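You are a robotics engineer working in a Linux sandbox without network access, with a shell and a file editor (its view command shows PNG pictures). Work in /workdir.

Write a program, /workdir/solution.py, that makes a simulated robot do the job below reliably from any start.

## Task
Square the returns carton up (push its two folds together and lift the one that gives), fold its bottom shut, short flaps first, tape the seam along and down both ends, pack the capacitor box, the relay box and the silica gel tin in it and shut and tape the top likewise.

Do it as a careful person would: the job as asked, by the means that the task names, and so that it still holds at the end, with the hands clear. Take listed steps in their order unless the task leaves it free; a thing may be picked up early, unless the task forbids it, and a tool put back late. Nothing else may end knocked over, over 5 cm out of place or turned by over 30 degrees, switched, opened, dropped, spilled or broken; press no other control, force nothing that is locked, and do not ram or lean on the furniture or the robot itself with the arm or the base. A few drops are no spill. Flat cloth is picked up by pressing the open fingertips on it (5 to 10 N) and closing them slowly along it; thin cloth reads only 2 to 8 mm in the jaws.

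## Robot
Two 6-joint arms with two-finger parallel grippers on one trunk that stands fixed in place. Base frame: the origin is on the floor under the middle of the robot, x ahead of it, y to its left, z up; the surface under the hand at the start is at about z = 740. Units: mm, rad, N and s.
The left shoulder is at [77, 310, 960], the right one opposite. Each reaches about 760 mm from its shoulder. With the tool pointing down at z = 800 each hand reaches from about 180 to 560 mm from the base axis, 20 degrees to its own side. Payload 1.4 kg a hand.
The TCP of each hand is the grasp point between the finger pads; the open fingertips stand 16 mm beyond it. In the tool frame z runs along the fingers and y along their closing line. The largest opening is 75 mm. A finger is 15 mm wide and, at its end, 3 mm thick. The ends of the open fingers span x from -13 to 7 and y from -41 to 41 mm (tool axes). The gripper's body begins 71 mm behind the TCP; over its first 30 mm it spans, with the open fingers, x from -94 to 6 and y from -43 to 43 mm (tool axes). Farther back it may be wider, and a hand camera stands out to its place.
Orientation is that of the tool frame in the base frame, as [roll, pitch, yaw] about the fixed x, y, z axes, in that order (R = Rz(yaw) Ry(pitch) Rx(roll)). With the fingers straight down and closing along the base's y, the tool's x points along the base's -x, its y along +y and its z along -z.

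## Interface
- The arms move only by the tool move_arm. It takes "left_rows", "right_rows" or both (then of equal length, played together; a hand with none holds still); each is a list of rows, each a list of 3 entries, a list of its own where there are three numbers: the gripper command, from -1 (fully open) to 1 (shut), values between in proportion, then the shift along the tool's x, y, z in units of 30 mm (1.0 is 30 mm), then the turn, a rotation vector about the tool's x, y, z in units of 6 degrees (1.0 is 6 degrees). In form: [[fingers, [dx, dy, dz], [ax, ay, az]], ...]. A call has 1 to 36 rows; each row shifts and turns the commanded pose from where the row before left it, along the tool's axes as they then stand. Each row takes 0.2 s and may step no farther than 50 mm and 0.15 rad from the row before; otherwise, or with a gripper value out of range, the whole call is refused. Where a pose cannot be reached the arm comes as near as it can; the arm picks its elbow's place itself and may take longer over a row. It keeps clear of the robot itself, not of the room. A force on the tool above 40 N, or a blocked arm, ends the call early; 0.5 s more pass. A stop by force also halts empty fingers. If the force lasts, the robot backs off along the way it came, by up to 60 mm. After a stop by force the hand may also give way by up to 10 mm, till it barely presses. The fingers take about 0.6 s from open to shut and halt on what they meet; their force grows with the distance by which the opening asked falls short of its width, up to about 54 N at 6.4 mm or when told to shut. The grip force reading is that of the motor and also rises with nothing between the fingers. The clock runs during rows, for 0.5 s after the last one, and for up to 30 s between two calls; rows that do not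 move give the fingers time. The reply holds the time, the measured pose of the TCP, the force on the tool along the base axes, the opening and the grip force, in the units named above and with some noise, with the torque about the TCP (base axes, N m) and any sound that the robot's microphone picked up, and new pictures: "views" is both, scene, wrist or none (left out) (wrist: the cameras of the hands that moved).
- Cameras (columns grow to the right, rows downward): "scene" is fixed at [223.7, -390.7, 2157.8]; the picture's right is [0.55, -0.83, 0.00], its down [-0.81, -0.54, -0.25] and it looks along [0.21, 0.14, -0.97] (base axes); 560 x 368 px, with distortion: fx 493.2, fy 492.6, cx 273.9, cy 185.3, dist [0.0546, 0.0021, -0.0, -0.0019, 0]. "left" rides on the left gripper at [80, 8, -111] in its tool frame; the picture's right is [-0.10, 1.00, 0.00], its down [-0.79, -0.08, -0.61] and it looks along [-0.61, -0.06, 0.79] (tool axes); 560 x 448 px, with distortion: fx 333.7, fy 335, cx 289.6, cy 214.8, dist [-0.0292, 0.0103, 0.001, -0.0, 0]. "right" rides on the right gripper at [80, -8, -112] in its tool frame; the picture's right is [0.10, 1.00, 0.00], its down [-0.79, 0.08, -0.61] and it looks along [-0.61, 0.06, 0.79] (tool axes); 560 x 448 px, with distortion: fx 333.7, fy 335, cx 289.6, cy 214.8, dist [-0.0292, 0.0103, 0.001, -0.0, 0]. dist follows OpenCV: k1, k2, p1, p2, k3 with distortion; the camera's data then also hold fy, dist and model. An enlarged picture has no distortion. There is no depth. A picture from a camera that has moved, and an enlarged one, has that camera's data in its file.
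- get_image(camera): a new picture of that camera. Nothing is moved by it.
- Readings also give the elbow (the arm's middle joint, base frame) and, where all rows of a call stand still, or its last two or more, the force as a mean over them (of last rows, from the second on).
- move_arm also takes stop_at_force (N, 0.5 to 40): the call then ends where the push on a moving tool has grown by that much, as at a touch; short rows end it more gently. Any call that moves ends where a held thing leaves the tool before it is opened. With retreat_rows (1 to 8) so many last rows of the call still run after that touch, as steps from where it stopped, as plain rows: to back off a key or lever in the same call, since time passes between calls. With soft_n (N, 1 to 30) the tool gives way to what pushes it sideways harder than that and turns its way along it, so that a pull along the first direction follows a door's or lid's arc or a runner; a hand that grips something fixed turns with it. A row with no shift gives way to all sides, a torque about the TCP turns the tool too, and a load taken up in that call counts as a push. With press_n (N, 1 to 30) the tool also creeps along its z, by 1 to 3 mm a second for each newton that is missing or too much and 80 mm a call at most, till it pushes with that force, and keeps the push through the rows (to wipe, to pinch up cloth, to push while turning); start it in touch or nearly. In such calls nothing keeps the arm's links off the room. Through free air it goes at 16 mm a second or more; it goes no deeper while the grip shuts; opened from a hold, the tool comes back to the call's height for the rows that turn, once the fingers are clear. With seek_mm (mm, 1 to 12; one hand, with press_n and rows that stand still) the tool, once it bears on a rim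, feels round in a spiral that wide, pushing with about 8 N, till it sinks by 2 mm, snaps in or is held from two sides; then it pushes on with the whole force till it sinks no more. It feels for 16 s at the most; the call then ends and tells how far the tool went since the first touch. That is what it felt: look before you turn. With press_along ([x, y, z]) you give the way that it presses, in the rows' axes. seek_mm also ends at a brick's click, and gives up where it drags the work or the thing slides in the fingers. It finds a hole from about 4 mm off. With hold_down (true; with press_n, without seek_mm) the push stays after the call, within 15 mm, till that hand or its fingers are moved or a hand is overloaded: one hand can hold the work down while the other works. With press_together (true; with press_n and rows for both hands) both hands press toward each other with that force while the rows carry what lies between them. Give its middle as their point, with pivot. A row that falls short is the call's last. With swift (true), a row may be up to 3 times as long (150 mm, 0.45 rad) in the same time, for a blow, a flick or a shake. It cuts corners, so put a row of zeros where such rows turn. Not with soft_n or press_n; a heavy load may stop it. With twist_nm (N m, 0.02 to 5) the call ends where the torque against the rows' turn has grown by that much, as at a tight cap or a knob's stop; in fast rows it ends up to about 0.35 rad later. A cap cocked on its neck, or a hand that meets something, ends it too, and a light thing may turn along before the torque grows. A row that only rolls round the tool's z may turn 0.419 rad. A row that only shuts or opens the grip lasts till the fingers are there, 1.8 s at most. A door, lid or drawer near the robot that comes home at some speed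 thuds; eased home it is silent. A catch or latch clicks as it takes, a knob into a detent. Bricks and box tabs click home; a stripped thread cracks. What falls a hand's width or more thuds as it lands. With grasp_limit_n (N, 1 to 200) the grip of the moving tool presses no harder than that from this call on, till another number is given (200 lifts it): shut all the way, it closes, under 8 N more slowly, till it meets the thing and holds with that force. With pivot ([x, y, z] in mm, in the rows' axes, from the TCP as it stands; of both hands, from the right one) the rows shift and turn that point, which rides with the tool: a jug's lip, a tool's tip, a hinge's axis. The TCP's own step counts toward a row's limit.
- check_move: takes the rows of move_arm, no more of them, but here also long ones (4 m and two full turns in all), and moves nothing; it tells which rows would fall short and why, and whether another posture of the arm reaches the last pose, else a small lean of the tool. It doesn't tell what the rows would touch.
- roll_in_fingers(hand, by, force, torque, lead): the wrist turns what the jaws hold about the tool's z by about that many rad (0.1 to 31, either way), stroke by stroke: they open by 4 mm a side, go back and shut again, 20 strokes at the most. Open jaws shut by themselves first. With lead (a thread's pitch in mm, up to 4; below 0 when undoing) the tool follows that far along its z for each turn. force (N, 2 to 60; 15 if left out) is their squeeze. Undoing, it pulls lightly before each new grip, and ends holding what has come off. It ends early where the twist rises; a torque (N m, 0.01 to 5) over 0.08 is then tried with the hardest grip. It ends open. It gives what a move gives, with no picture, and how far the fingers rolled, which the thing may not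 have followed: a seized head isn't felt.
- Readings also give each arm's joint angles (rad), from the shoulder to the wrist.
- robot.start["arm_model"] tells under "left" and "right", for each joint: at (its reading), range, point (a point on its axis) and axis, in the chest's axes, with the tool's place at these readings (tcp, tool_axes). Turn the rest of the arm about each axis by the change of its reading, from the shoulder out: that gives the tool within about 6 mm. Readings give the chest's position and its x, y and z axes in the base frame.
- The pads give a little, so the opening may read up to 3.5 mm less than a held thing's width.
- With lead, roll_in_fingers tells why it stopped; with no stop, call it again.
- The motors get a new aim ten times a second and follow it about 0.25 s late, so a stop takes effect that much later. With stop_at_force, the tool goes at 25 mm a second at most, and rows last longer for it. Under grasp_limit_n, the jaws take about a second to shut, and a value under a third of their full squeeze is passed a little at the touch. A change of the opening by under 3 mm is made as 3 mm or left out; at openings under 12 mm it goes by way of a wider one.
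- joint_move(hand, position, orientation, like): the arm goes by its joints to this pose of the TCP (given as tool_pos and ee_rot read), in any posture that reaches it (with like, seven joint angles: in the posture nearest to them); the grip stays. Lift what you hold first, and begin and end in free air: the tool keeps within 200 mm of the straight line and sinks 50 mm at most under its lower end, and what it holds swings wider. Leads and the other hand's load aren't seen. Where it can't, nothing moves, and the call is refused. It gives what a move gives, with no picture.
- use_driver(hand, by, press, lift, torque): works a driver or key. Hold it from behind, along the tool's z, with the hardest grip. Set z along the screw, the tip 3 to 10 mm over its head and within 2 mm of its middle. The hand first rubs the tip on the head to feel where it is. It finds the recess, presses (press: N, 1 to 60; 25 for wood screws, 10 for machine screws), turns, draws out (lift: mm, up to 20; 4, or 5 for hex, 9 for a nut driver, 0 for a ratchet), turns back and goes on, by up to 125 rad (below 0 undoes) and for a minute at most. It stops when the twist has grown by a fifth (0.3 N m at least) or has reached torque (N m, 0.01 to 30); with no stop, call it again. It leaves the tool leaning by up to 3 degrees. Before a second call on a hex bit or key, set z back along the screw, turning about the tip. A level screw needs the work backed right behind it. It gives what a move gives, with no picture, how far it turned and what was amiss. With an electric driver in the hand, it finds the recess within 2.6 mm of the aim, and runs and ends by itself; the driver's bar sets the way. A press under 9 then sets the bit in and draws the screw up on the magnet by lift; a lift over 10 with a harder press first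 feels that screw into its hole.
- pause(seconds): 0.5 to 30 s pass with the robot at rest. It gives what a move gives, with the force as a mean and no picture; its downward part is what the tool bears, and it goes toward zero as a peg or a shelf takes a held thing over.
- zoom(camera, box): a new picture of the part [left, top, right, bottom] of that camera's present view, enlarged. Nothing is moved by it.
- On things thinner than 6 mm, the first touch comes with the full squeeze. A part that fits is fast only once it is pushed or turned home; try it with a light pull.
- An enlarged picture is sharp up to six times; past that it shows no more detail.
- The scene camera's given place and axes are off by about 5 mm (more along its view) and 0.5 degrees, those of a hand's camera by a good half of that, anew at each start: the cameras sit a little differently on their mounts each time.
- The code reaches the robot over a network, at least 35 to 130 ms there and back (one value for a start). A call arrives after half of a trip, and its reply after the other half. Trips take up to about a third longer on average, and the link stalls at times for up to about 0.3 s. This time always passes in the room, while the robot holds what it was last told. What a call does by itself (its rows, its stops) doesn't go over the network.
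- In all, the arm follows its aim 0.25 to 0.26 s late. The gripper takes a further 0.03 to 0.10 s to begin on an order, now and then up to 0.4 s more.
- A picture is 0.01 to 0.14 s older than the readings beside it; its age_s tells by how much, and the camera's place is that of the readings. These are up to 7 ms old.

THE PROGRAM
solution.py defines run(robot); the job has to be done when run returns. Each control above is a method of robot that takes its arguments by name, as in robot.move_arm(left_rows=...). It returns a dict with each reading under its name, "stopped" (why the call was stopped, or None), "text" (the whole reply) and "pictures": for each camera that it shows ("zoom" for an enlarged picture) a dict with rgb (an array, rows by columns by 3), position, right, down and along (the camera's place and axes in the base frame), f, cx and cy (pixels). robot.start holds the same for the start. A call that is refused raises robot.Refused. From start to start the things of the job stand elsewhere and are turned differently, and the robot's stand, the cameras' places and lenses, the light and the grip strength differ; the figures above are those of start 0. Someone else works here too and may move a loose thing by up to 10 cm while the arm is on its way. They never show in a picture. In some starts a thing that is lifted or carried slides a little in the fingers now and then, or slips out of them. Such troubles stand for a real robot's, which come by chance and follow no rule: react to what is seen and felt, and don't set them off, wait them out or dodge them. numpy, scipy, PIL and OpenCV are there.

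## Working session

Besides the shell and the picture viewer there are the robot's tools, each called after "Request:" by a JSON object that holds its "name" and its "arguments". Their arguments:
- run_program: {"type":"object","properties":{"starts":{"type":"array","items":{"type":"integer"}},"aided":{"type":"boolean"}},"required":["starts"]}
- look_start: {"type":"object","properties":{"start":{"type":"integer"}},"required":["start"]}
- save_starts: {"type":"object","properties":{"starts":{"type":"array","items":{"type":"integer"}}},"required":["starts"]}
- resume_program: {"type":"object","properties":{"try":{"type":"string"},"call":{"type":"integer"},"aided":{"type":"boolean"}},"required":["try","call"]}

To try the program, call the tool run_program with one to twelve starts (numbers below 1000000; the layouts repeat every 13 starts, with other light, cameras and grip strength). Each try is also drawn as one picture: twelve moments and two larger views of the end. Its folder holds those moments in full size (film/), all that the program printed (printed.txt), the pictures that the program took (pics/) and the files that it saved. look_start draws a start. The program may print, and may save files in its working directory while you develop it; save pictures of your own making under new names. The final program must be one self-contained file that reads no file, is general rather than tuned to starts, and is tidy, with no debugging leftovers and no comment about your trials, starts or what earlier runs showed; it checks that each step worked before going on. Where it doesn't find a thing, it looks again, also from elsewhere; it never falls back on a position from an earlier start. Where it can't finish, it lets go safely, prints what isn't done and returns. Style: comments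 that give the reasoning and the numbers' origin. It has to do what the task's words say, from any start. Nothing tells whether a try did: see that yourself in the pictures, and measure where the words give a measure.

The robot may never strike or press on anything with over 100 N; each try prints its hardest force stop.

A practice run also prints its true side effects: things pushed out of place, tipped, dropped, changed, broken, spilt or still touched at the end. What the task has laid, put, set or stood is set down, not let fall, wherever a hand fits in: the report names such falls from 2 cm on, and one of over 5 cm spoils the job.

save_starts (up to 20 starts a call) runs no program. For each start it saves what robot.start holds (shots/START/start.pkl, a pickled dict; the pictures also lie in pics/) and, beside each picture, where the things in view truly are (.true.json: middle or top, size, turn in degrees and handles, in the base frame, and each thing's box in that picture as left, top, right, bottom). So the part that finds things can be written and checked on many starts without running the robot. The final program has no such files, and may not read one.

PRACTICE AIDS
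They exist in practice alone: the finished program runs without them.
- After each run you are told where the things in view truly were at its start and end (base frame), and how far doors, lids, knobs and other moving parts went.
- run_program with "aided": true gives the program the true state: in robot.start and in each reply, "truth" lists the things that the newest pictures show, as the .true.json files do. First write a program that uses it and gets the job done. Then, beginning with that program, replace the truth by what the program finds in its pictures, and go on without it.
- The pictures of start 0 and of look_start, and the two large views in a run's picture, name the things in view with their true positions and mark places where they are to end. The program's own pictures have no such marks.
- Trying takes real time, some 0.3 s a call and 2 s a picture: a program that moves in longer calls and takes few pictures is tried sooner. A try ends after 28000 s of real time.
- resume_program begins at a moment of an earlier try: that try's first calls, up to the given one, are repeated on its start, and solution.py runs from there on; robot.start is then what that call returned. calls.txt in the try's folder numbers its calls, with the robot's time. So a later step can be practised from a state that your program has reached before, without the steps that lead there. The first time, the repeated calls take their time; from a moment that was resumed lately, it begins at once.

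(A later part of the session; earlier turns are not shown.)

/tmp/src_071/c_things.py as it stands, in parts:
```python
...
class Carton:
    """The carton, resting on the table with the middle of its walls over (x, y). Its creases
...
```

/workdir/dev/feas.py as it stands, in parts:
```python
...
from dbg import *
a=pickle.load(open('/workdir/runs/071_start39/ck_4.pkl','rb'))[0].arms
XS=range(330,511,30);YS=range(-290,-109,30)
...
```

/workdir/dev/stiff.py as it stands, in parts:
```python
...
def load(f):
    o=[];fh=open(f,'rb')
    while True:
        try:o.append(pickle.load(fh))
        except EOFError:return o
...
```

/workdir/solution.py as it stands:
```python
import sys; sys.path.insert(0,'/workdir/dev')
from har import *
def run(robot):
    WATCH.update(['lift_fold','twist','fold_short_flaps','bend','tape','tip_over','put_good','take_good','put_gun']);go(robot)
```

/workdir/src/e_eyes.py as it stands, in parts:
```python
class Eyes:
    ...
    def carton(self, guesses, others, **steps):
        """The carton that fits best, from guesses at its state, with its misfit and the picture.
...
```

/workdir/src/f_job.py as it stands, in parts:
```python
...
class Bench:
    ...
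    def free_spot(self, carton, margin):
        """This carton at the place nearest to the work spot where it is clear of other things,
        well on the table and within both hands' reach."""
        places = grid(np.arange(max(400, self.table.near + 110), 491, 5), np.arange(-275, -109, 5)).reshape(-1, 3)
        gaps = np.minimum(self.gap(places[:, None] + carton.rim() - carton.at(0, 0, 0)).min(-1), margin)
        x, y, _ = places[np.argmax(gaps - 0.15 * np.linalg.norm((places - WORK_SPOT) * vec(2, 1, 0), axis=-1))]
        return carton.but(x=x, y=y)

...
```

```bash
cd /workdir && cat src/e_eyes.py; cat dev/mock.py; cat dev/lay.py
```

```text
class Eyes:
    """Takes pictures and finds the things in them."""

    def __init__(self, arms):
        self.arms = arms
        self.scene = View(arms.robot.start["pictures"]["scene"])
        self.cast = vec(0, 0, 0)
        self.shift = vec(0, 0, 0)  # from where the scene camera sees things to where the hands find them

    def view(self, points=None):
        """The scene camera's picture: all of it, or enlarged round some points."""
        robot = self.arms.robot
        if points is None:
            picture = robot.get_image(camera="scene")["pictures"]["scene"]
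        else:
            p = self.scene.pixels(points.reshape(-1, 3) - self.shift)
            low = np.clip(p.min(0), 0, self.scene.size - 50)
            high = np.clip(p.max(0), low + 50, self.scene.size)
            picture = robot.zoom(camera="scene", box=[int(n) for n in (*low, *high)])["pictures"]["zoom"]
        view = View(picture, self.cast)
        view.position += self.shift
        return self.without_arms(view, 8)

    def without_arms(self, view, margin):
        for hand in HANDS:
            centres, radii = self.arms.balls(hand, inverse(hand, *self.arms.pose(hand))[0])
            view.hidden |= view.drawn([], (centres, radii + margin)) > 0
        return view

    def around(self, centre, radius):
        return self.view(corners(centre, vec(radius, radius, 10), np.eye(3)))

    def about(self, carton, margin, others=()):
        """The carton with a margin round it. Left out are its contents, other things such as
        the gun's roll, and what is too dark to show a colour."""
        view = self.view(carton.outline() + corners(0, vec(margin, margin, 0), np.eye(3))[:, None, None])
        view.hidden |= view.drawn([corners(*b) for b in others]) > view.drawn(carton.outline())
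        view.hidden |= (view.tones()[..., 2] < -1.6) & ~board_mask(view)
        if carton.under == SHUT:
            view.hidden |= view.drawn([corners(carton.middle - 15 * Z, vec(105, 70, 18), carton.frame)]) > 0
        return view

    def from_hand(self, hand):
        view = View(self.arms.robot.get_image(camera=hand)["pictures"][hand])
        view.hidden[320:] = True  # the gripper's rail
        return self.without_arms(view, 3)

    def peer(self, hand, target, normal, boxes, distance=150):
        """A hand's picture of a place on a surface, taken as squarely as the arm allows.
        The place comes to lie in the clear part of the picture, just beyond the fingertips."""
        arms, aim = self.arms, vec(-0.3 * distance, 0, distance)
        R = np.array([down(heading, lean, side) for heading in range(-120, 121, 15)
                      for lean in (-15, 0, 15, 30, 45) for side in (0, -20, 20)])
        p = target - R @ aim
        facing = -(R @ unit(aim - vec(80, 0, -111))) @ normal
        room = arms.room(hand, p, R, boxes, -1, arms.balls(OTHER[hand]))
        effort = np.abs(inverse(hand, p, R)[0] - arms.joints(hand)).max(-1)
        best = np.argmax(np.minimum(3 * room, 60) + 40 * facing - 3 * effort)
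        arms.travel({hand: (p[best], R[best])}, boxes, {hand: -1})
        return self.from_hand(hand)

    def sight(self, balls, points):
        """For each point, by how much the scene camera's line of sight to it clears the balls."""
        rays = points - self.scene.position
        rays /= np.linalg.norm(rays, axis=-1, keepdims=True)
        centres = balls[0] - self.scene.position
        aside = np.sqrt(np.maximum((centres ** 2).sum(-1)[..., None] - (centres @ rays.T) ** 2, 0))
        return (aside - balls[1][:, None]).min(-2)

    def make_way(self, points, boxes, hands=HANDS):
        """Parks those hands that hide any of the points, as near by as will do."""
        arms, goals, points = self.arms, {}, points.reshape(-1, 3)
        for hand in hands:
            if (self.sight(arms.balls(hand), points) < 25).any():
                parks = [(shoulder(hand) + turn(Z, bearing * DEG) @ vec(out, 0, up), down(bearing, lean))
                         for bearing in SIDE[hand] * vec(-15, 0, 20, 40, 60, 75)
                         for out, up, lean in ((260, 40, 0), (330, 90, 25))]
                p, R = stack(parks)
                q = inverse(hand, p, R)[0]
                hides = (self.sight(arms.balls(hand, q), points) < 25).mean(-1)
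                cramped = arms.room(hand, p, R, boxes) < 10
                goal = parks[np.argmin(1000 * cramped + 30 * hides + np.abs(q - arms.joints(hand)).max(-1))]
                if np.linalg.norm(goal[0] - arms.command[hand][0]) > 1:
                    goals[hand] = goal
        if goals:
            arms.travel(goals, boxes)

    def line_up(self, place, boxes):
        """The scene camera's given place is off, which shifts things on the table by up to 2 cm.
        Each hand shows it the fingertips over a clear place, and the difference is kept."""
        arms, errors = self.arms, []
        for hand in HANDS:
            ray = place + 60 * SIDE[hand] * Y - self.scene.position
            spot = self.scene.position + ray * (1 + 45 / ray[2])
            R = np.array([down(heading, lean, side) for heading in range(-90, 91, 30)
                          for lean in (-20, 0, 25, 45) for side in (-52, -38, 38, 52)])
            p = spot - R @ FINGERTIP
            centres, radii = arms.balls(hand, inverse(hand, p, R)[0], 1)
            body = slice(2 * len(FINGER_BALLS), None)
            seen = self.sight((centres[:, body], radii[body]), spot[None])[:, 0]
            best = np.argmax(np.minimum(4 * arms.room(hand, p, R, boxes, 1), seen))
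            self.make_way(place + grid(np.arange(-120, 121, 40), np.arange(-160, 161, 40), 0), boxes, [OTHER[hand]])
            arms.travel({hand: (p[best], R[best])}, boxes, {hand: 1})
            errors += fingertip_error(self.around(spot, 100), *arms.pose(hand))
        errors = [error for error in errors if np.linalg.norm(error) < 33]
        if errors:
            self.shift = self.shift + np.mean(errors, 0)
        return errors

    def carton(self, guesses, others, **steps):
        """The carton that fits best, from guesses at its state, with its misfit and the picture.
        Where it is not near the first guess, it is looked for all over the table."""
        steps = dict(x=6, y=6, yaw=3, **steps)
        view = self.about(guesses[0], 70, others)
        best = *fit_outline(view, board_mask(view), guesses[0], steps), view
        if best[1] > 0.18:
            view = self.view()
            x, y, _ = card_patch(view, guesses[0].middle[2] - TABLE_Z).mean(0)
            fits = [fit_outline(view, board_mask(view), guess.but(x=x, y=y).moved(yaw=yaw), steps)
                    for guess in guesses for yaw in (0, -40, 40)]
            guess = min(fits, key=lambda fit: fit[1])[0]
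            view = self.about(guess, 50, others)
            best = min(best, (*fit_outline(view, board_mask(view), guess, steps), view), key=lambda fit: fit[1])
        return best

    def flat(self):
        guess = guess_flat(self.view())
        view = self.about(guess, 30)
        flat, misfit = fit_outline(view, board_mask(view), guess, dict(x=5, y=5, yaw=2))
        return slot_side(view, flat), misfit

    def off_seam(self, carton, roller):
        """How far to the side of the seam the gun's roller is, by the band of tape that runs
        round it. The carton is found in the same picture, so the camera's own error drops out."""
        view = self.view(np.vstack([*carton.outline(), corners(roller, vec(60, 60, 0), np.eye(3))]))
        carton = fit_outline(view, board_mask(view), carton, dict(x=4, y=4, yaw=2))[0]
        middle = roller - carton.v * ((roller - carton.middle) @ carton.v)
        places = middle + grid(np.arange(-9.0, 4), np.arange(-65.0, 66), 0) @ carton.frame.T
        band = np.convolve(view.sample(colours(view)[1], places).mean(0) - 0.3, np.ones(48), "same")
        DEBUG(view, roller, middle + (band.argmax() - 65.5) * carton.v)
        return band.argmax() - 65.5 if band.max() > 15 else (roller - middle) @ carton.v

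    def tail(self, hand, carton, boxes):
        """How long a stretch of tape there is on the end wall next to this hand."""
        end = -SIDE[hand] * carton.u
        middle = carton.at(0, 0, carton.top()) + 124 * end
        view = self.peer(hand, middle - 40 * Z, end, boxes)
        taped = tape_along(view, middle + grid(np.arange(-15.0, 120), np.arange(-60.0, 60), 0) @ [-Z, carton.v, end])
        DEBUG(view, middle)
        return max((len(list(rows)) for tape, rows in itertools.groupby(taped) if tape), default=0)

    def good(self, view, name, others):
        """A good on the table. The best match in the whole picture is checked in an enlarged one;
        if it fails there, the next best is tried. None if none holds."""
        hidden, size = view.hidden.copy(), Good.SIZES[name]
        view.hidden |= view.drawn([corners(*b) for b in others]) > 0
        guess, found = Good(name, vec(490, 70, TABLE_Z + 6 + size[2]), 0), (None, 0.45)
        for _ in range(3):
            rough = match_rim(view, guess, 330, 2.5)[0]
            found = max(found, match_rim(self.around(rough.top, 85), rough, 20, 1.0), key=lambda match: match[1])
            if found[1] > 0.6:
                break
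            view.hidden |= view.drawn([corners(*rough.boxes()[0])]) > 0
        view.hidden = hidden
        return found[0]
import sys,pickle,os,glob,importlib.util
sys.path.insert(0,'/workdir/dev')
import lib
from lib import *
class Mock:
    """kinematic stand-in: catches reach and collision warnings before a real try"""
    def __init__(s,start,run=None,clock=None):
        s.start=pickle.load(open(f'/workdir/shots/{start}/start.pkl','rb'))
        import json
        s.truth=json.load(open(f'/workdir/shots/{start}/pics/000_scene.true.json'))
        if isinstance(s.truth,dict):s.truth=s.truth['things']
        for t in s.truth:
            if t['name'].endswith('left wall'):t['now']=10
        if run:
            f=open(glob.glob(f'/workdir/runs/{run:03d}_*')[0]+'/log.pkl','rb')
            try:
                while True:
                    r=pickle.load(f)[-1]
                    if r['clock']<=clock+.3:s.start.update(r)
            except EOFError:pass
        s.r={k:v for k,v in s.start.items() if k!='pictures'};s.r['text']='';s.r['stopped']=None
    def move_arm(s,**k):
        r=dict(s.r);r['stopped']='force' if 'stop_at_force' in k else None
        for h in H:
            p=A(*r[h+'_tool_pos']);R=Ro.from_euler('xyz',r[h+'_ee_rot']).as_matrix()
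            rows=k.get(h+'_rows',[])
            if 'stop_at_force' in k:rows=rows[:len(rows)//2]
            for g,d,a in rows:
                assert np.linalg.norm(d)*30<=50 and np.linalg.norm(a)*6*D<=.15,(d,a)
                p=p+R@A(*d)*30;R=R@Ro.from_rotvec(A(*a)*6*D).as_matrix()
            if rows:r[h+'_grip_width']=max(37.5*(1-g),float(os.environ.get('W',3)))
            r[h+'_tool_pos']=p;r[h+'_ee_rot']=Ro.from_matrix(R).as_euler('xyz')
        r['clock']+=.5+.2*max(len(k.get(h+'_rows',[])) for h in H);s.r=r;return r
    def check_move(s,**k):return {'truth':s.truth,'text':''}
    def pause(s,**k):return s.r
    def get_image(s,camera):return {'pictures':{camera:s.start['pictures'][camera]}}
    def zoom(s,camera,box):return {'pictures':{'zoom':s.start['pictures'][camera]}}
    def joint_move(s,hand,position,orientation,**k):
        s.r=dict(s.r);s.r[hand+'_tool_pos']=position;s.r[hand+'_ee_rot']=orientation;return s.r
if __name__=='__main__':
    os.makedirs('/tmp/mock',exist_ok=True);os.chdir('/tmp/mock')
    sp=importlib.util.spec_from_file_location('sol','/workdir/solution.py');m=importlib.util.module_from_spec(sp);sp.loader.exec_module(m)
    a=sys.argv[1:]
    try:m.run(Mock(int(a[0]),*([int(a[1]),float(a[2])] if len(a)>1 else [])))
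    finally:
        sys.stdout=sys.__stdout__;L=open('out.txt').read().split('\n');last=''
        for l in L:
            if l.startswith(('WARN','COLL','!')):print(l.replace('np.float64','')[:120],'  after',last[:20])
            elif not l.startswith('   S'):last=l
        print('mock end',L[-3][:30] if len(L)>2 else '')
# layouts from the saved truths (development only)
import json,glob
def layout(n):
    t={}
    for s in range(n%13,200,13):
        for f in glob.glob(f'/workdir/shots/{s}/pics/*.true.json'):
            x=json.load(open(f));t.update({i['name']:i for i in (x['things'] if isinstance(x,dict) else x)})
    return t
if __name__=='__main__':
    for n in range(13):
        t=layout(n);print(n,[(k[:9],t[k]['centre'],t[k]['yaw'],t[k]['tilt']) if k in t else None for k in('red tape gun','capacitor box','relay box','silica gel tin')])
```

```bash
cd /workdir && export OMP_NUM_THREADS=1 && cat dev/dbg.py dev/maps.py; cat /tmp/t1.py; time python3 dev/mock.py 6; grep -v '^   S' /tmp/mock/out.txt | grep -E '^==|grip|shove|Trying|GAVE' | cut -c1-220 | head -50
```

```text
# development harness: loads the parts of the program and adds logging
import sys,glob,pickle,os
for _f in sorted(glob.glob('/workdir/src/*.py')):
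    exec(compile(open(_f).read(),_f,'exec'),globals())
np.set_printoptions(precision=1,suppress=True,linewidth=170)
from lib import project,ray as _ray,onz
_play=Arms.play
WORLD=[]
def _logged(s,paths,settle=1,**k):
    for h,v in paths.items():
        q,m=inverse(h,np.array([a for a,b in v]),np.array([b for a,b in v]))
        if m.min()<.02:print('WARN reach',h,round(m.min(),2),q[m.argmin()]/DEG)
        d=box_gaps(s.balls(h,q),FIXED+WORLD);d[:,[0,1,2,3,10,11,12,13]]=99
        if d.min()<0 and 'stop_at_force' not in k:print('WARN hits',h,round(d.min()),'ball',np.unravel_index(d.argmin(),d.shape)[1],'row',np.unravel_index(d.argmin(),d.shape)[0],'of',len(v))
    n=max(len(v) for v in paths.values())
    B=[s.balls(h,np.array([inverse(h,*paths[h][min(i,len(paths[h])-1)])[0] if h in paths else s.joints(h) for i in range(n)])) for h in HANDS]
    if ball_gap(*B).min()<3:print('WARN arms',round(ball_gap(*B).min()))
    ok=_play(s,paths,settle,**k)
    ex=[l for l in s.reading['text'].split('\n') if l and not l.startswith(('clock','left_','right_','chest')) and 'allow a turn' not in l and 'as was asked' not in l and not re.fullmatch(r'stops so far: \d+.{0,25}',l)]
    if ex:print('   |',*[e[:170] for e in ex])
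    pickle.dump((dict(s.command),dict(s.grip),{k:v for k,v in s.reading.items() if k not in('pictures','truth')}),open('log.pkl','ab'))
    return ok
Arms.play=_logged
def quiet(): sys.stdout=open('out.txt','w',buffering=1)
def resumed(robot,run):
    a=Arms(robot);f=open(glob.glob(f'/workdir/runs/{run:03d}_*' if isinstance(run,int) else f'/workdir/runs/{run}')[0]+'/log.pkl','rb')
    try:
        while True:
            x=pickle.load(f);c,r=x[0],x[-1];g=x[1] if len(x)==3 else {h:1 for h in HANDS}
            if r['clock']<=robot.start['clock']+.3:a.command,a.grip=c,g
    except EOFError:pass
    return a
def one(a,tag,hs=HANDS):
    o=f"{tag} t={a.reading['clock']:.0f}"
    for h in hs:
        o+=f" | {h[0]} {np.round(a.point(h)).astype(int)} e={np.round(a.pose(h)[0]-a.command[h][0]).astype(int)} F={np.round(a.force(h)).astype(int)}"
        if .5<a.width(h)<74:o+=f" w={a.width(h)}"
    print(o)
def truth(a):
    t=a.robot.check_move(right_rows=[[a.grip['right'],[0,0,0],[0,0,0]]]).get('truth') or []
    return {x['name'].replace('returns carton','').strip() or 'carton':x for x in t}
def state(a,tag='',gun=False):
    t=truth(a);o=[]
    for n,x in sorted(t.items()):
        if 'now' in x:
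            if abs(x['now'])>=2 and n!='back wall' and not(n=='right wall' and 'left wall' in t):o.append(''.join(w[0] for w in n.replace('back','k').split()).upper()+f"={x['now']:.0f}")
        elif n=='carton' or gun and 'gun' in n:o.append(f"{n[-3:]}={np.array(x['centre']).astype(int)} y{x['yaw']:.0f} t{x['tilt']}")
        elif 'tape' in n and 'gun' not in n:o.append(str(x))
    print('   S',tag,*o);return t
_n=[0]
def save(a,p,name):
    _n[0]+=1;f=f'v{_n[0]:02d}_{name}';cv2.imwrite(f+'.png',p['rgb'][:,:,::-1]);pickle.dump((p,{k:v for k,v in a.reading.items() if k!='pictures'}),open(f+'.pkl','wb'))
def look(a,pt,size=400,name='s'):
    if not hasattr(a,'sc'):a.sc=a.robot.start['pictures'].get('scene') or a.robot.get_image(camera='scene')['pictures']['scene']
    c=a.sc;u=project(c,pt);w=size*c['f']/((pt-c['position'])@c['along'])/2;hh,ww=c['rgb'].shape[:2];w2=min(w*ww/hh,ww/2);w=min(w,hh/2)
    x=np.clip(u[0],w2,ww-w2);y=np.clip(u[1],w,hh-w)
    save(a,a.robot.zoom(camera='scene',box=[int(x-w2),int(y-w),int(x+w2),int(y+w)])['pictures']['zoom'],name)
def wrist(a,h,name='w'): save(a,a.robot.get_image(camera=h)['pictures'][h],name)
def sleeve(O,M,th=90,bot=(0,0,0,0),top=(0,0,0,0)):
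    import geo
    return [b[:3] for b in geo.carton(O,M,th,bot,top)]
def variant():
    # the n-th try since dev/var was emptied
    if os.getcwd()=='/tmp/mock':return int(os.environ.get('V',0))
    for k in range(99):
        try:os.mkdir(f'/workdir/dev/var/{k}');print('variant',k,os.getcwd());return k
        except FileExistsError:pass
MOCK=os.getcwd()=='/tmp/mock'
# maps.py RUN:START:STEP ... : table maps of checkpoints
import sys,pickle
sys.path.insert(0,'/workdir/dev')
from dbg import *
out=[]
for a in sys.argv[1:]:
    r,s,k=a.split(':');j=pickle.load(open(f'/workdir/runs/{int(r):03d}_start{s}/ck_{k}.pkl','rb'))[0]
    im=np.full(MAP.shape[:2]+(3,),255,np.uint8);im[~j.table.bare]=200;im[j.table.gaps<0]=(60,60,200)
    for p in j.carton.rim():
        i,jj=np.round((p[:2]-MAP[0,0,:2])/CELL).astype(int)
        if 0<=i<im.shape[0]:im[i,jj]=(255,0,0)
    im[(np.abs(MAP[...,0]-455)<3)&(np.abs(MAP[...,1]+185)<30)|(np.abs(MAP[...,0]-455)<30)&(np.abs(MAP[...,1]+185)<3)]=0
    im=np.ascontiguousarray(im[::-1,::-1]);cv2.putText(im,a,(2,12),0,.4,(0,120,0));im[0]=im[:,0]=0;out.append(im)
while len(out)%4:out.append(out[0]*0)
cv2.imwrite('/tmp/a.png',np.vstack([np.hstack(out[i:i+4]) for i in range(0,len(out),4)]))
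import sys; sys.path.insert(0,'/workdir/dev')
from feas import *
def tipf(hand,heads):
  def f(before):
    u=before.u;after=before.but(pitch=90,x=455,y=-185)
    start, end = (c.middle + c.axes @ vec(0, 18, 32) for c in (before, after))
    end, edge = end - 6 * Z, after.at(0, -89, -6)
    rolling = [edge + turn(u, back * DEG) @ (end - edge) for back in (48, 36, 24, 12, 0)]
    clear = 15 + np.linalg.norm((before.outline() - start) @ np.c_[before.v, Z], axis=-1).max()
    first, last = (vec(x, y, TABLE_Z + clear) for x, y, _ in (start, rolling[0]))
    way = [*((first + t * (last - first), t) for t in np.linspace(0, 1, 5)), *((where, 1) for where in rolling)]
    stages = [(start, 0, 24), (start, 0, 0), *((where, t, 0) for where, t in way[::2]), (end, 1, 0), (end, 1, 28)]
    obstacles = [box((start + end) / 2, (248, 400, 500), before.frame)] if 0 else []
    opts=[(h,s,l+by,l) for h in heads for s in (30,42,55) for by in (90,75,60,40) for l in (-30,-15,0,15)]
    rooms=[]
    for where,t,out in stages:
        R=np.array([turn(u,(a0+t*(a1-a0))*DEG)@turn(before.v,-SIDE[hand]*s*DEG)@down(before.yaw+h) for h,s,a0,a1 in opts])
        p=where-SIDE[hand]*(124+out)*u-R@FINGERTIP
        rooms.append(a.room(hand,p,R,[box(where,(248,300,300),before.frame)],1))
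    rooms=np.min(rooms,0);ok=rooms>3
    return max([o[2]-o[3] for o,k in zip(opts,ok) if k],default=rooms.max())
  return f
import feas
feas.XS=range(360,511,30);feas.YS=range(-330,-139,30)
for yaw in(0,11):
  for p in(0,-90):
    print('pitch',p);show({h+n:tipf(h,H) for h in HANDS for n,H in(('',(0,180)),('20',(0,20,-20,180,160,200)))},yaw,pitch=p)
WARN hits left -7 ball 15 row 0 of 23   after    rim v006_rim sil(
WARN hits right -3 ball 40 row 6 of 7   after   carry_gun:42 t=216
WARN hits right -3 ball 40 row 0 of 1   after   put_gun:24 t=218 |
WARN arms 1   after        [-126   12   
WARN arms -8   after        [-136  -66   
WARN reach right -0.04 [-13.7  50.5  14.2  46.4  53.9 -12.5]   after   roll_tape:159 t=31
WARN reach right -0.04 [-16.   49.2  20.5  43.7  54.5  -8.1]   after        [210  75  -8]
WARN hits right -3 ball 40 row 6 of 7   after        [210  75  -8]
WARN hits right -3 ball 40 row 0 of 1   after   put_gun:24 t=328 |
WARN hits left -9 ball 36 row 0 of 1   after    land left 762
WARN hits right -5 ball 36 row 0 of 1   after    land right 766
WARN hits left -12 ball 36 row 0 of 1   after    land left 752
WARN hits right -7 ball 36 row 0 of 1   after    land right 759
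WARN hits left -6 ball 36 row 0 of 1   after    land left 767
WARN hits right -2 ball 36 row 0 of 1   after    land right 770
WARN reach left 0.02 [-28.8  53.8 126.5 -87.  -34.4  82.3]   after   fold_long_flap:231
mock end   back_off:30 STOP t=733 | r [
== 0 find the things call=0 t=0 real=0 cpu=0
== 1 open the carton call=15 t=15 real=3 cpu=3
== 2 stand it up call=28 t=60 real=4 cpu=4
   grip {'left': (0, 44, 75, -15), 'right': (20, 32, 60, 15)} [np.float64(14.0), np.float64(-12.0)]
== 3 square it up call=35 t=87 real=5 cpu=5
== 4 fold the bottom's short flaps call=35 t=87 real=5 cpu=5
   grip {'left': array([ 0., 10., 40.]), 'right': array([ 0., 30., 30.])} {'left': array([75., 20., 30.]), 'right': array([90., 10., 30.])} [8, 10]
== 5 fold the bottom's far flap call=41 t=103 real=6 cpu=6
== 6 fold the bottom's near flap call=55 t=140 real=6 cpu=6
== 7 tape the bottom call=64 t=159 real=6 cpu=6
  shove C(485,-110,y39,p90,s90) -> C(481,-158,y17,p90,s90) [(array([-124.,  -36.,  151.]), array([ 0.7,  0. , -0.7])), (array([124., -36., 151.]), array([-0.8,  0.4, -0.5]))]
  shove C(485,-110,y39,p90,s90) -> C(482,-146,y22,p90,s90) [(array([-124.,  -36.,  151.]), array([ 0.7,  0. , -0.7])), (array([124., -36., 151.]), array([-0.6,  0.4, -0.7]))]
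  shove C(485,-110,y39,p90,s90) -> C(485,-110,y39,p90,s90) [(array([-124.,    0.,  151.]), array([ 0.7,  0. , -0.7])), (array([124.,   0., 151.]), array([-0.6,  0.7, -0.4]))]
== 8 turn it over call=154 t=341 real=9 cpu=9
  shove C(490,-110,y11,p-90,s90) -> C(490,-110,y11,p-90,s90) [(array([-124.,  -67.,  151.]), array([ 0.7,  0. , -0.7])), (array([124., -67., 151.]), array([-0.6,  0.7, -0.4]))]
   grip {'left': (0, 44, 90, -15), 'right': (0, 32, 60, 15)} [np.float64(13.0), np.float64(8.0)]
== 9 pack the capacitor box call=171 t=382 real=11 cpu=11
   grip (0, 30, -6) [ 5.1 16.8 25.5  6.8 -7.1 -7.6]
   grip 23 (180, 30, 0) [330.  80. 786.] 60 (180, 30, 0)
== 10 pack the relay box call=201 t=462 real=12 cpu=13
   grip (0, 25, -12) [15.6 27.4 21.7 12.4  0.1  0.1]
   grip 24 (0, 0, 0) [330.  80. 780.] 30 (0, 0, 0)
== 11 pack the silica gel tin call=233 t=541 real=13 cpu=14
   grip (180, 25, 12) [ 4.7 21.5 26.7 10.4  1.2  1.2]
   grip 23 (0, 30, 0) [330.  80. 791.] 0 (270, 30, 0)
== 12 fold the top's short flaps call=265 t=622 real=14 cpu=15
   grip {'left': array([ 0., 10., 30.]), 'right': array([ 0., 20., 30.])} {'left': array([60., 10., 30.]), 'right': array([60., 10., 30.])} [15, 15]
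== 13 fold the top's far flap call=272 t=641 real=15 cpu=15
== 14 fold the top's near flap call=286 t=674 real=15 cpu=16
== 15 tape the top call=295 t=694 real=16 cpu=16
  shove C(485,-125,y39,p90,s90) -> C(488,-118,y25,p90,s90) [(array([-124.,  -67.,   68.]), array([ 0.7,  0. , -0.7])), (array([124., -67.,  68.]), array([-0.8,  0.4, -0.5]))]
Trying to tape the top: the hands cannot get at the carton to shift it.
Trying to tape the top: the hands cannot get at the carton to shift it.
Trying to tape the top: the hands cannot get at the carton to shift it.
Trying to tape the top: the hands cannot get at the carton to shift it.
Trying to tape the top: the hands cannot get at the carton to shift it.
GAVE UP tape the top
real	0m22.125s
user	0m21.697s
sys	0m0.214s
```

```bash
cd /workdir && export OMP_NUM_THREADS=1 && ls runs/071*/ck_*.pkl | tr '\n' ' ' | sed 's#runs/071_##g'; python3 dev/maps.py 71:39:1 71:40:1 71:41:1 71:42:1 71:43:1 71:44:1 71:46:1 71:47:1 71:48:1 71:49:1 71:50:1 71:51:1; cat > /tmp/t2.py <<'E'
import sys,pickle
sys.path.insert(0,'/workdir/dev')
from dbg import *
for s in (39,40,41,42,43,44,46,47,48,49,50,51):
    j=pickle.load(open(f'/workdir/runs/071_start{s}/ck_1.pkl','rb'))[0]
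    j.table.__dict__.setdefault('near',MAP[j.table.edge,0,0])
    o=[]
    for yaw in (FOLD_YAW,TAPE_YAW):
        c=j.free_spot(Carton(0,0,yaw),25);o.append((c.x,c.y,round(j.gap(c.rim()).min())))
    print(s,s%13,'near',j.table.near,[tuple(map(int,x)) for x in o],'gun',np.round([j.gun.x,j.gun.y,j.gun.yaw]),'flat',np.round([j.carton.x,j.carton.y,j.carton.yaw]))
E
python3 /tmp/t2.py; cat dev/feas.py
```

```text
start39/ck_1.pkl start39/ck_2.pkl start39/ck_3.pkl start39/ck_4.pkl start39/ck_5.pkl start39/ck_6.pkl start39/ck_7.pkl start40/ck_1.pkl start40/ck_2.pkl start40/ck_3.pkl start41/ck_1.pkl start41/ck_2.pkl start42/ck_1.pkl start42/ck_2.pkl start42/ck_3.pkl start43/ck_1.pkl start43/ck_2.pkl start43/ck_3.pkl start44/ck_1.pkl start44/ck_2.pkl start44/ck_3.pkl start44/ck_4.pkl start44/ck_5.pkl start44/ck_6.pkl start44/ck_7.pkl start46/ck_1.pkl start46/ck_2.pkl start46/ck_3.pkl start47/ck_1.pkl start47/ck_2.pkl start47/ck_3.pkl start48/ck_1.pkl start49/ck_1.pkl start49/ck_2.pkl start49/ck_3.pkl start49/ck_4.pkl start50/ck_1.pkl start50/ck_2.pkl start50/ck_3.pkl start51/ck_1.pkl start51/ck_2.pkl start51/ck_3.pkl start51/ck_4.pkl 39 0 near 284.0 [(455, -185, 68), (455, -185, 70)] gun [ 475. -603.   -1.] flat [ 491. -229.  -25.]
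40 1 near 188.0 [(455, -185, 149), (455, -185, 114)] gun [ 381. -548.  -11.] flat [ 392. -200.  -26.]
41 2 near 328.0 [(453, -185, 75), (453, -185, 48)] gun [ 516. -611.   22.] flat [ 470. -235.  -12.]
42 3 near 284.0 [(455, -185, 67), (455, -185, 42)] gun [ 505. -683.   -8.] flat [ 531. -230.   36.]
43 4 near 224.0 [(455, -260, 26), (440, -235, 25)] gun [ 446. -704.    9.] flat [ 419. -361.   -9.]
44 5 near 332.0 [(457, -185, 120), (457, -185, 120)] gun [ 557. -598.    5.] flat [ 476. -209.    5.]
46 7 near 184.0 [(455, -185, 89), (455, -185, 54)] gun [ 373. -614.  -11.] flat [ 317. -200.   -2.]
47 8 near 284.0 [(455, -190, 29), (455, -185, 66)] gun [ 469. -648.    9.] flat [ 436. -315.   -2.]
48 9 near 284.0 [(455, -185, 32), (455, -185, 28)] gun [ 513. -658.   13.] flat [ 543. -308.   84.]
49 10 near 288.0 [(455, -185, 150), (455, -185, 125)] gun [ 502. -523.  -13.] flat [ 463. -177.   22.]
50 11 near 332.0 [(457, -185, 108), (457, -185, 96)] gun [ 539. -590.    1.] flat [ 523. -233.   -0.]
51 12 near 332.0 [(457, -185, 44), (457, -185, 67)] gun [ 557. -607.   -6.] flat [ 480. -222.   -1.]
import sys,pickle
sys.path.insert(0,'/workdir/dev')
from dbg import *
a=pickle.load(open('/workdir/runs/071_start39/ck_4.pkl','rb'))[0].arms
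XS=range(330,511,30);YS=range(-290,-109,30)
def show(fs,yaw,**k):
    print(f'yaw {yaw}  rows x={list(XS)} cols y={list(YS)}');print('    '+''.join(f'{n:<31}' for n in fs))
    for x in XS:print(x,' |'.join(''.join(f'{np.clip(f(Carton(x,y,yaw,**k)),-99,99):4.0f}' for y in YS) for f in fs.values()))
def longf(side):
    s=1 if side==FAR else -1;grip=(103*s,-74*s,-s)
    def f(c):
        c=c.bent(LEFT,88).bent(RIGHT,88)
        return min(a.least_room('left',[c.bent(side,g).pinch(side,*grip,back=b)],c.bent(side,g).boxes(side),0) for g,b in((0,52),(0,0),(40,0),(60,0),(78,0)))
    return f
def astride(c):return a.least_room('left',[tip("left",down(c.yaw-90,44),c.at(-35,0,c.top()+h),-f*Z) for h,f in((85,0),(2,25))],[],-1)
def beside(c):return a.least_room('left',[tip("left",down(c.yaw-90,38,-30),c.at(-75,66,c.top()+h),-f*Z) for h,f in((60,0),(0,17))],[],1)
def roller(c):
    r=TAPING.in_tool(Gun.ROLLER);top=c.at(0,0,c.top())
    P=[place('right',c.frame@turn(Y,-s*DEG)@np.c_[-Z,X,-Y]@TAPING.axes,r,top+c.frame@vec(u,0,h)) for u,h,s in((172,-64,-8),(136,-64,-8),(126,20,-3),(25,12,8),(-112,12,52),(-136,-66,52),(-215,-25,32),(-205,50,22))]
    return a.least_room('right',P,[],1)
if __name__=='__main__':
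    for yaw in (11,25):show(dict(far=longf(FAR),near=longf(NEAR)),yaw)
    for yaw in (39,):
        show(dict(astride=astride,beside=beside,rollerB=roller,rollerT=lambda c:roller(c.but(under=SHUT))),yaw,flaps=SHUT)
```

View /tmp/a.png

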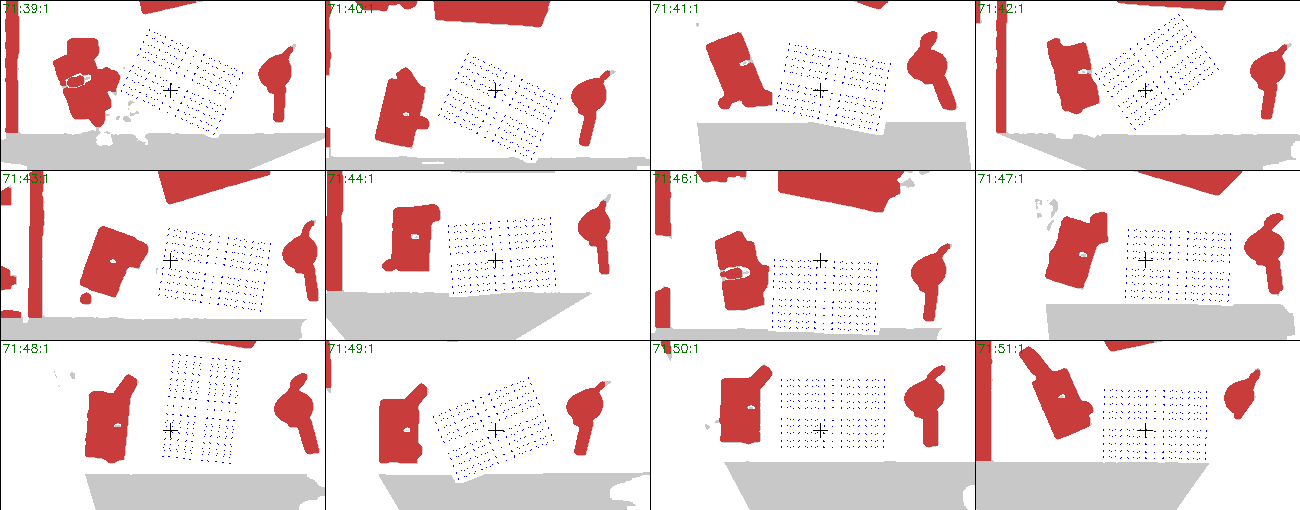

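```bash
cd /workdir && export OMP_NUM_THREADS=1 && nproc && sed -i "s#os.makedirs('/tmp/mock',exist_ok=True);os.chdir('/tmp/mock')#d='/tmp/mock'+os.environ.get('M','');os.makedirs(d,exist_ok=True);os.chdir(d)#" dev/mock.py && sed -i "s#MOCK=os.getcwd()=='/tmp/mock'#MOCK=os.getcwd().startswith('/tmp/mock')#" dev/dbg.py && cat > dev/mocks.sh <<'E'
#!/bin/bash
# mocks.sh RUN STEP starts... : dry runs from checkpoints
export OMP_NUM_THREADS=1; r=$1; k=$2; shift 2
for s in "$@"; do ( M=$s CK=/workdir/runs/${r}_start$s/ck_$k.pkl python3 /workdir/dev/mock.py 6 > /tmp/mock_$s.log 2>&1 ) & done; wait
for s in "$@"; do echo "--- $s"; grep -E "${G:-Trying|GAVE|FAILED|DONE}" /tmp/mock$s/out.txt | uniq | cut -c1-200 | sed 's/np.float64//g'; grep -E "${W:-reach|Error}" /tmp/mock_$s.log | cut -c1-130; done
E
chmod +x dev/mocks.sh; time G="Trying|GAVE|FAILED|DONE|grip \{'left': \(" dev/mocks.sh 071 1 39 40 41 42 43 44 46 47 48 49 50 51
```

```text
1
--- 39
   grip {'left': (0, 44, 90, -15), 'right': (200, 32, 60, 15)} [(14.0), (-12.0)]
   grip {'left': (0, 44, 90, -30), 'right': (0, 32, 60, 15)} [(15.0), (2.0)]
DONE
WARN reach right -0.1 [-17.4  33.9  86.4  66.   39.1 123.5]   after   tip_over:284 t=117
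WARN reach right -0.1 [-19.3  35.2  84.1  66.1  34.6 123.6]   after   tip_over:285 t=123
WARN reach right -0.04 [-22.9  49.8  14.2  54.   62.6 -20.5]   after   roll_tape:159 t=32
WARN reach right -0.03 [-23.   48.7  21.9  50.3  59.4 -18.8]   after        [210  75  -8]
--- 40
   grip {'left': (0, 44, 75, -15), 'right': (20, 32, 60, 15)} [(17.0), (-24.0)]
   grip {'left': (0, 44, 90, -30), 'right': (0, 32, 60, 15)} [(15.0), (2.0)]
DONE
WARN reach right -0.04 [-22.9  49.8  14.2  54.   62.6 -20.5]   after   roll_tape:159 t=31
WARN reach right -0.04 [-23.1  48.5  18.3  54.8  60.5 -17.1]   after        [210  75  -8]
--- 41
   grip {'left': (-20, 44, 90, -15), 'right': (200, 32, 60, 15)} [(11.0), (-12.0)]
   grip {'left': (0, 44, 90, -30), 'right': (0, 32, 60, 15)} [(16.0), (1.0)]
DONE
WARN reach right -0.09 [-17.5  33.6  87.   65.8  39.1 123.3]   after   tip_over:284 t=115
WARN reach right -0.1 [-19.4  34.8  84.7  65.9  34.6 123.5]   after   tip_over:285 t=122
WARN reach right -0.04 [-23.   49.7  14.2  54.2  62.7 -20.6]   after   roll_tape:159 t=32
WARN reach right -0.04 [-23.3  49.4  15.8  52.7  60.6 -13.8]   after        [210  75  -8]
WARN reach left 0.02 [-41.6  56.6 122.6 -87.1 -21.5  84. ]   after   fold_long_flap:231
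--- 42
   grip {'left': (0, 44, 90, -15), 'right': (200, 32, 40, 15)} [(17.0), (-12.0)]
   grip {'left': (0, 44, 90, -30), 'right': (0, 32, 60, 15)} [(15.0), (2.0)]
DONE
WARN reach right -0.07 [-34.   27.  142.2 -16.5  56.8 121.9]   after    grip {'left': (0,
WARN reach right -0.06 [-32.8  17.3 142.3  -6.4  60.7 121.3]   after   tip_over:282 t=117
WARN reach right -0.1 [-17.4  33.9  86.4  66.   39.1 123.5]   after   tip_over:284 t=125
WARN reach right -0.1 [-19.3  35.2  84.1  66.1  34.6 123.6]   after   tip_over:285 t=132
WARN reach right -0.04 [-23.5  49.9  14.2  54.3  63.1 -21.2]   after   roll_tape:159 t=34
WARN reach right -0.04 [-23.7  48.5  17.7  52.   60.4 -14.9]   after        [210  75  -8]
WARN reach right 0.01 [-23.3  46.   37.1  35.7  63.  -19.7]   after   roll_tape:159 t=79
--- 43
   grip {'left': (0, 44, 75, 0), 'right': (180, 44, 60, 15)} [(17.0), (-17.0)]
Trying to fold the bottom's short flaps: a pose is out of the right arm's reach.
GAVE UP fold the bottom's short flaps
WARN reach right -0.18 [-46.1  25.8  93.6  98.1  32.4 104.6]   after   tip_over:282 t=110
WARN reach right -0.15 [-46.1  26.3  94.6  96.6  32.4 104.6]   after   tip_over:284 t=117
WARN reach right -0.17 [-31.4  57.1  50.9  97.5  39.7 122.2]   after   tip_over:285 t=124
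WARN reach right -0.17 [-31.4  57.1  50.9  97.5  39.7 122.2]   after   back_off:30 STOP t
WARN reach right -0.17 [-31.4  57.1  50.9  97.5  39.7 122.2]   after   let_go:41 t=131 | 
WARN reach right -0.17 [-31.4  57.1  50.9  97.5  39.7 122.2]   after   back_off:29 t=132 
WARN reach right -0.17 [-31.4  57.1  50.9  97.5  39.7 122.2]   after   back_off:30 STOP t
WARN reach right -0.17 [-31.4  57.1  50.9  97.5  39.7 122.2]   after   let_go:41 t=137 | 
WARN reach right -0.17 [-31.4  57.1  50.9  97.5  39.7 122.2]   after   back_off:29 t=138 
WARN reach right -0.17 [-31.4  57.1  50.9  97.5  39.7 122.2]   after   back_off:30 STOP t
WARN reach right -0.17 [-31.4  57.1  50.9  97.5  39.7 122.2]   after   let_go:41 t=143 | 
WARN reach right -0.17 [-31.4  57.1  50.9  97.5  39.7 122.2]   after   back_off:29 t=144 
WARN reach right -0.17 [-31.4  57.1  50.9  97.5  39.7 122.2]   after   back_off:30 STOP t
WARN reach right -0.17 [-31.4  57.1  50.9  97.5  39.7 122.2]   after   let_go:41 t=149 | 
WARN reach right -0.17 [-31.4  57.1  50.9  97.5  39.7 122.2]   after   back_off:29 t=150 
WARN reach right -0.17 [-31.4  57.1  50.9  97.5  39.7 122.2]   after   back_off:30 STOP t
WARN reach right -0.17 [-31.4  57.1  50.9  97.5  39.7 122.2]   after   let_go:41 t=156 | 
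WARN reach right -0.17 [-31.4  57.1  50.9  97.5  39.7 122.2]   after   back_off:29 t=157 
--- 44
   grip {'left': (0, 44, 90, -15), 'right': (20, 32, 60, 15)} [(12.0), (-23.0)]
   grip {'left': (0, 44, 90, -30), 'right': (0, 32, 60, 15)} [(14.0), (2.0)]
DONE
WARN reach right -0.04 [-22.8  49.9  14.2  53.7  62.6 -20.5]   after   roll_tape:159 t=29
WARN reach right -0.04 [-24.5  47.7  19.4  53.3  59.3 -17.8]   after        [210  75  -8]
WARN reach right 0.02 [-22.7  45.5  38.   34.6  62.4 -19.1]   after   roll_tape:159 t=78
--- 46
   grip {'left': (0, 44, 90, -15), 'right': (180, 56, 60, 15)} [(16.0), (-21.0)]
   grip {'left': (0, 44, 90, -30), 'right': (0, 32, 60, 15)} [(15.0), (2.0)]
DONE
WARN reach right -0.19 [-38.4  25.8 102.5  98.7  39.9 103.7]   after   tip_over:282 t=109
WARN reach right -0.16 [-38.4  26.4 103.3  97.2  39.9 103.7]   after   tip_over:284 t=117
WARN reach right -0.21 [-25.4  58.2  56.7  99.9  48.9 119.4]   after   tip_over:285 t=124
WARN reach right -0.19 [-25.1  57.3  56.7  99.2  48.  114.1]   after    grip {'left': arr
WARN reach right -0.04 [-22.9  49.8  14.2  54.   62.6 -20.5]   after   roll_tape:159 t=32
WARN reach right -0.04 [-23.6  48.2  17.6  54.   59.3 -16.5]   after        [210  75  -8]
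--- 47
   grip {'left': (0, 44, 90, -15), 'right': (200, 32, 40, 15)} [(17.0), (-12.0)]
   grip {'left': (0, 44, 90, -30), 'right': (0, 32, 60, 15)} [(14.0), (-7.0)]
DONE
WARN reach right -0.05 [-38.8  23.9 148.8 -19.1  57.1 121.1]   after    grip {'left': (0,
WARN reach right -0.05 [-37.5  20.9 149.8 -16.8  60.9 120.6]   after   tip_over:282 t=76 
WARN reach right -0.1 [-17.4  33.9  86.4  66.   39.1 123.5]   after   tip_over:284 t=85 
WARN reach right -0.1 [-19.3  35.2  84.1  66.1  34.6 123.6]   after   tip_over:285 t=92 
WARN reach right -0.04 [-22.9  49.8  14.2  54.   62.6 -20.5]   after   roll_tape:159 t=29
WARN reach right -0.04 [-24.5  47.8  19.1  53.4  59.4 -17.5]   after        [210  75  -8]
WARN reach left 0.02 [-44.2  59.2 118.9 -87.  -18.8  86.5]   after   fold_long_flap:231
--- 48
   grip {'left': (0, 44, 90, -15), 'right': (200, 32, 60, 15)} [(17.0), (-15.0)]
   grip {'left': (0, 44, 90, -30), 'right': (0, 32, 60, 15)} [(13.0), (-4.0)]
DONE
WARN reach right -0.1 [-17.4  33.9  86.4  66.   39.1 123.5]   after   tip_over:284 t=153
WARN reach right -0.1 [-19.3  35.2  84.1  66.1  34.6 123.6]   after   tip_over:285 t=159
WARN reach right -0.04 [-24.5  50.1  14.2  55.1  64.1 -22.5]   after   roll_tape:159 t=36
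WARN reach right -0.04 [-21.4  44.1  20.7  48.9  56.  -13. ]   after        [210  75  -8]
WARN reach left -0.12 [-28.2  80.5  13.8  55.8  -1.8   3.1]   after    grip -10 (180, 30
WARN reach left -0.11 [-28.2  80.7  13.8  55.6  -1.8   3.1]   after   take_good:51 t=439
WARN reach left -0.1 [-28.2  82.8  13.8  53.5  -1.8   3.1]   after    land left 767
WARN reach left -0.1 [-28.2  82.8  13.8  53.5  -1.8   3.1]   after   take_good:56 t=448
WARN reach left -0.15 [-28.2  77.   13.8  59.3  -1.8   3.1]   after   take_good:57 t=449
WARN reach left 0.01 [-29.5  64.5  35.3  51.1   1.5  -3. ]   after   take_good:59 t=452
WARN reach left 0.02 [-43.2  59.2 118.8 -86.9 -19.8  86.6]   after   fold_long_flap:231
WARN reach right -0.01 [-24.3  49.   31.3  39.5  64.  -20.9]   after   roll_tape:159 t=82
WARN reach right -0.0 [-25.4  49.1  33.1  40.1  61.9 -16.7]   after        [210  75  -8]
--- 49
   grip {'left': (0, 44, 90, -15), 'right': (20, 44, 60, 15)} [(12.0), (-25.0)]
   grip {'left': (0, 44, 90, -30), 'right': (0, 32, 60, 15)} [(15.0), (2.0)]
DONE
WARN reach right 0.01 [-25.   24.9 174.5 -87.4  60.2 -28.8]   after    grip {'left': (0,
WARN reach right -0.15 [-16.8  28.9 176.  -96.6  58.5 -22.5]   after    grip {'left': (0,
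WARN reach right -0.05 [-25.9  21.   91.5  91.1  46.  -70.2]   after   tip_over:282 t=104
WARN reach right -0.04 [-13.8  55.   46.7  90.5  50.2 -54.6]   after   tip_over:284 t=113
WARN reach right -0.2 [-17.5  63.3  31.   99.2  44.4 -60.1]   after   tip_over:285 t=120
WARN reach right -0.12 [-17.1  57.2  36.2  95.   40.4 -51.4]   after    grip {'left': arr
WARN reach right -0.04 [-22.9  49.8  14.2  54.   62.6 -20.5]   after   roll_tape:159 t=32
WARN reach right -0.04 [-24.2  48.7  17.   54.7  62.4 -16.3]   after        [210  75  -8]
--- 50
   grip {'left': (0, 44, 90, -15), 'right': (200, 32, 40, 15)} [(17.0), (-13.0)]
   grip {'left': (0, 44, 90, -30), 'right': (0, 32, 60, 15)} [(14.0), (2.0)]
DONE
WARN reach right -0.01 [-36.2  25.3 145.  -14.4  57.8 118.3]   after    grip {'left': (0,
WARN reach right 0.0 [-35.    8.6 142.9   4.7  61.4 117.8]   after   tip_over:282 t=104
WARN reach right -0.1 [-17.3  34.3  85.8  66.2  39.1 123.6]   after   tip_over:284 t=112
WARN reach right -0.1 [-19.2  35.7  83.4  66.3  34.6 123.7]   after   tip_over:285 t=119
WARN reach right -0.04 [-22.8  49.9  14.2  53.7  62.6 -20.5]   after   roll_tape:159 t=32
WARN reach right -0.04 [-24.4  47.9  17.5  54.   61.5 -15.7]   after        [210  75  -8]
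WARN reach right 0.02 [-22.7  45.5  38.   34.6  62.4 -19.1]   after   roll_tape:159 t=78
--- 51
   grip {'left': (0, 44, 90, -15), 'right': (20, 32, 60, 15)} [(17.0), (-23.0)]
   grip {'left': (0, 44, 90, -30), 'right': (0, 32, 60, 15)} [(13.0), (0.0)]
DONE
WARN reach right -0.04 [-22.8  49.9  14.2  53.7  62.6 -20.5]   after   roll_tape:159 t=29
WARN reach right -0.04 [-22.8  49.3  16.7  54.1  60.3 -15.7]   after        [210  75  -8]
WARN reach right 0.02 [-22.7  45.5  38.   34.6  62.4 -19.1]   after   roll_tape:159 t=79
real	1m25.639s
user	2m44.585s
sys	0m3.635s
```

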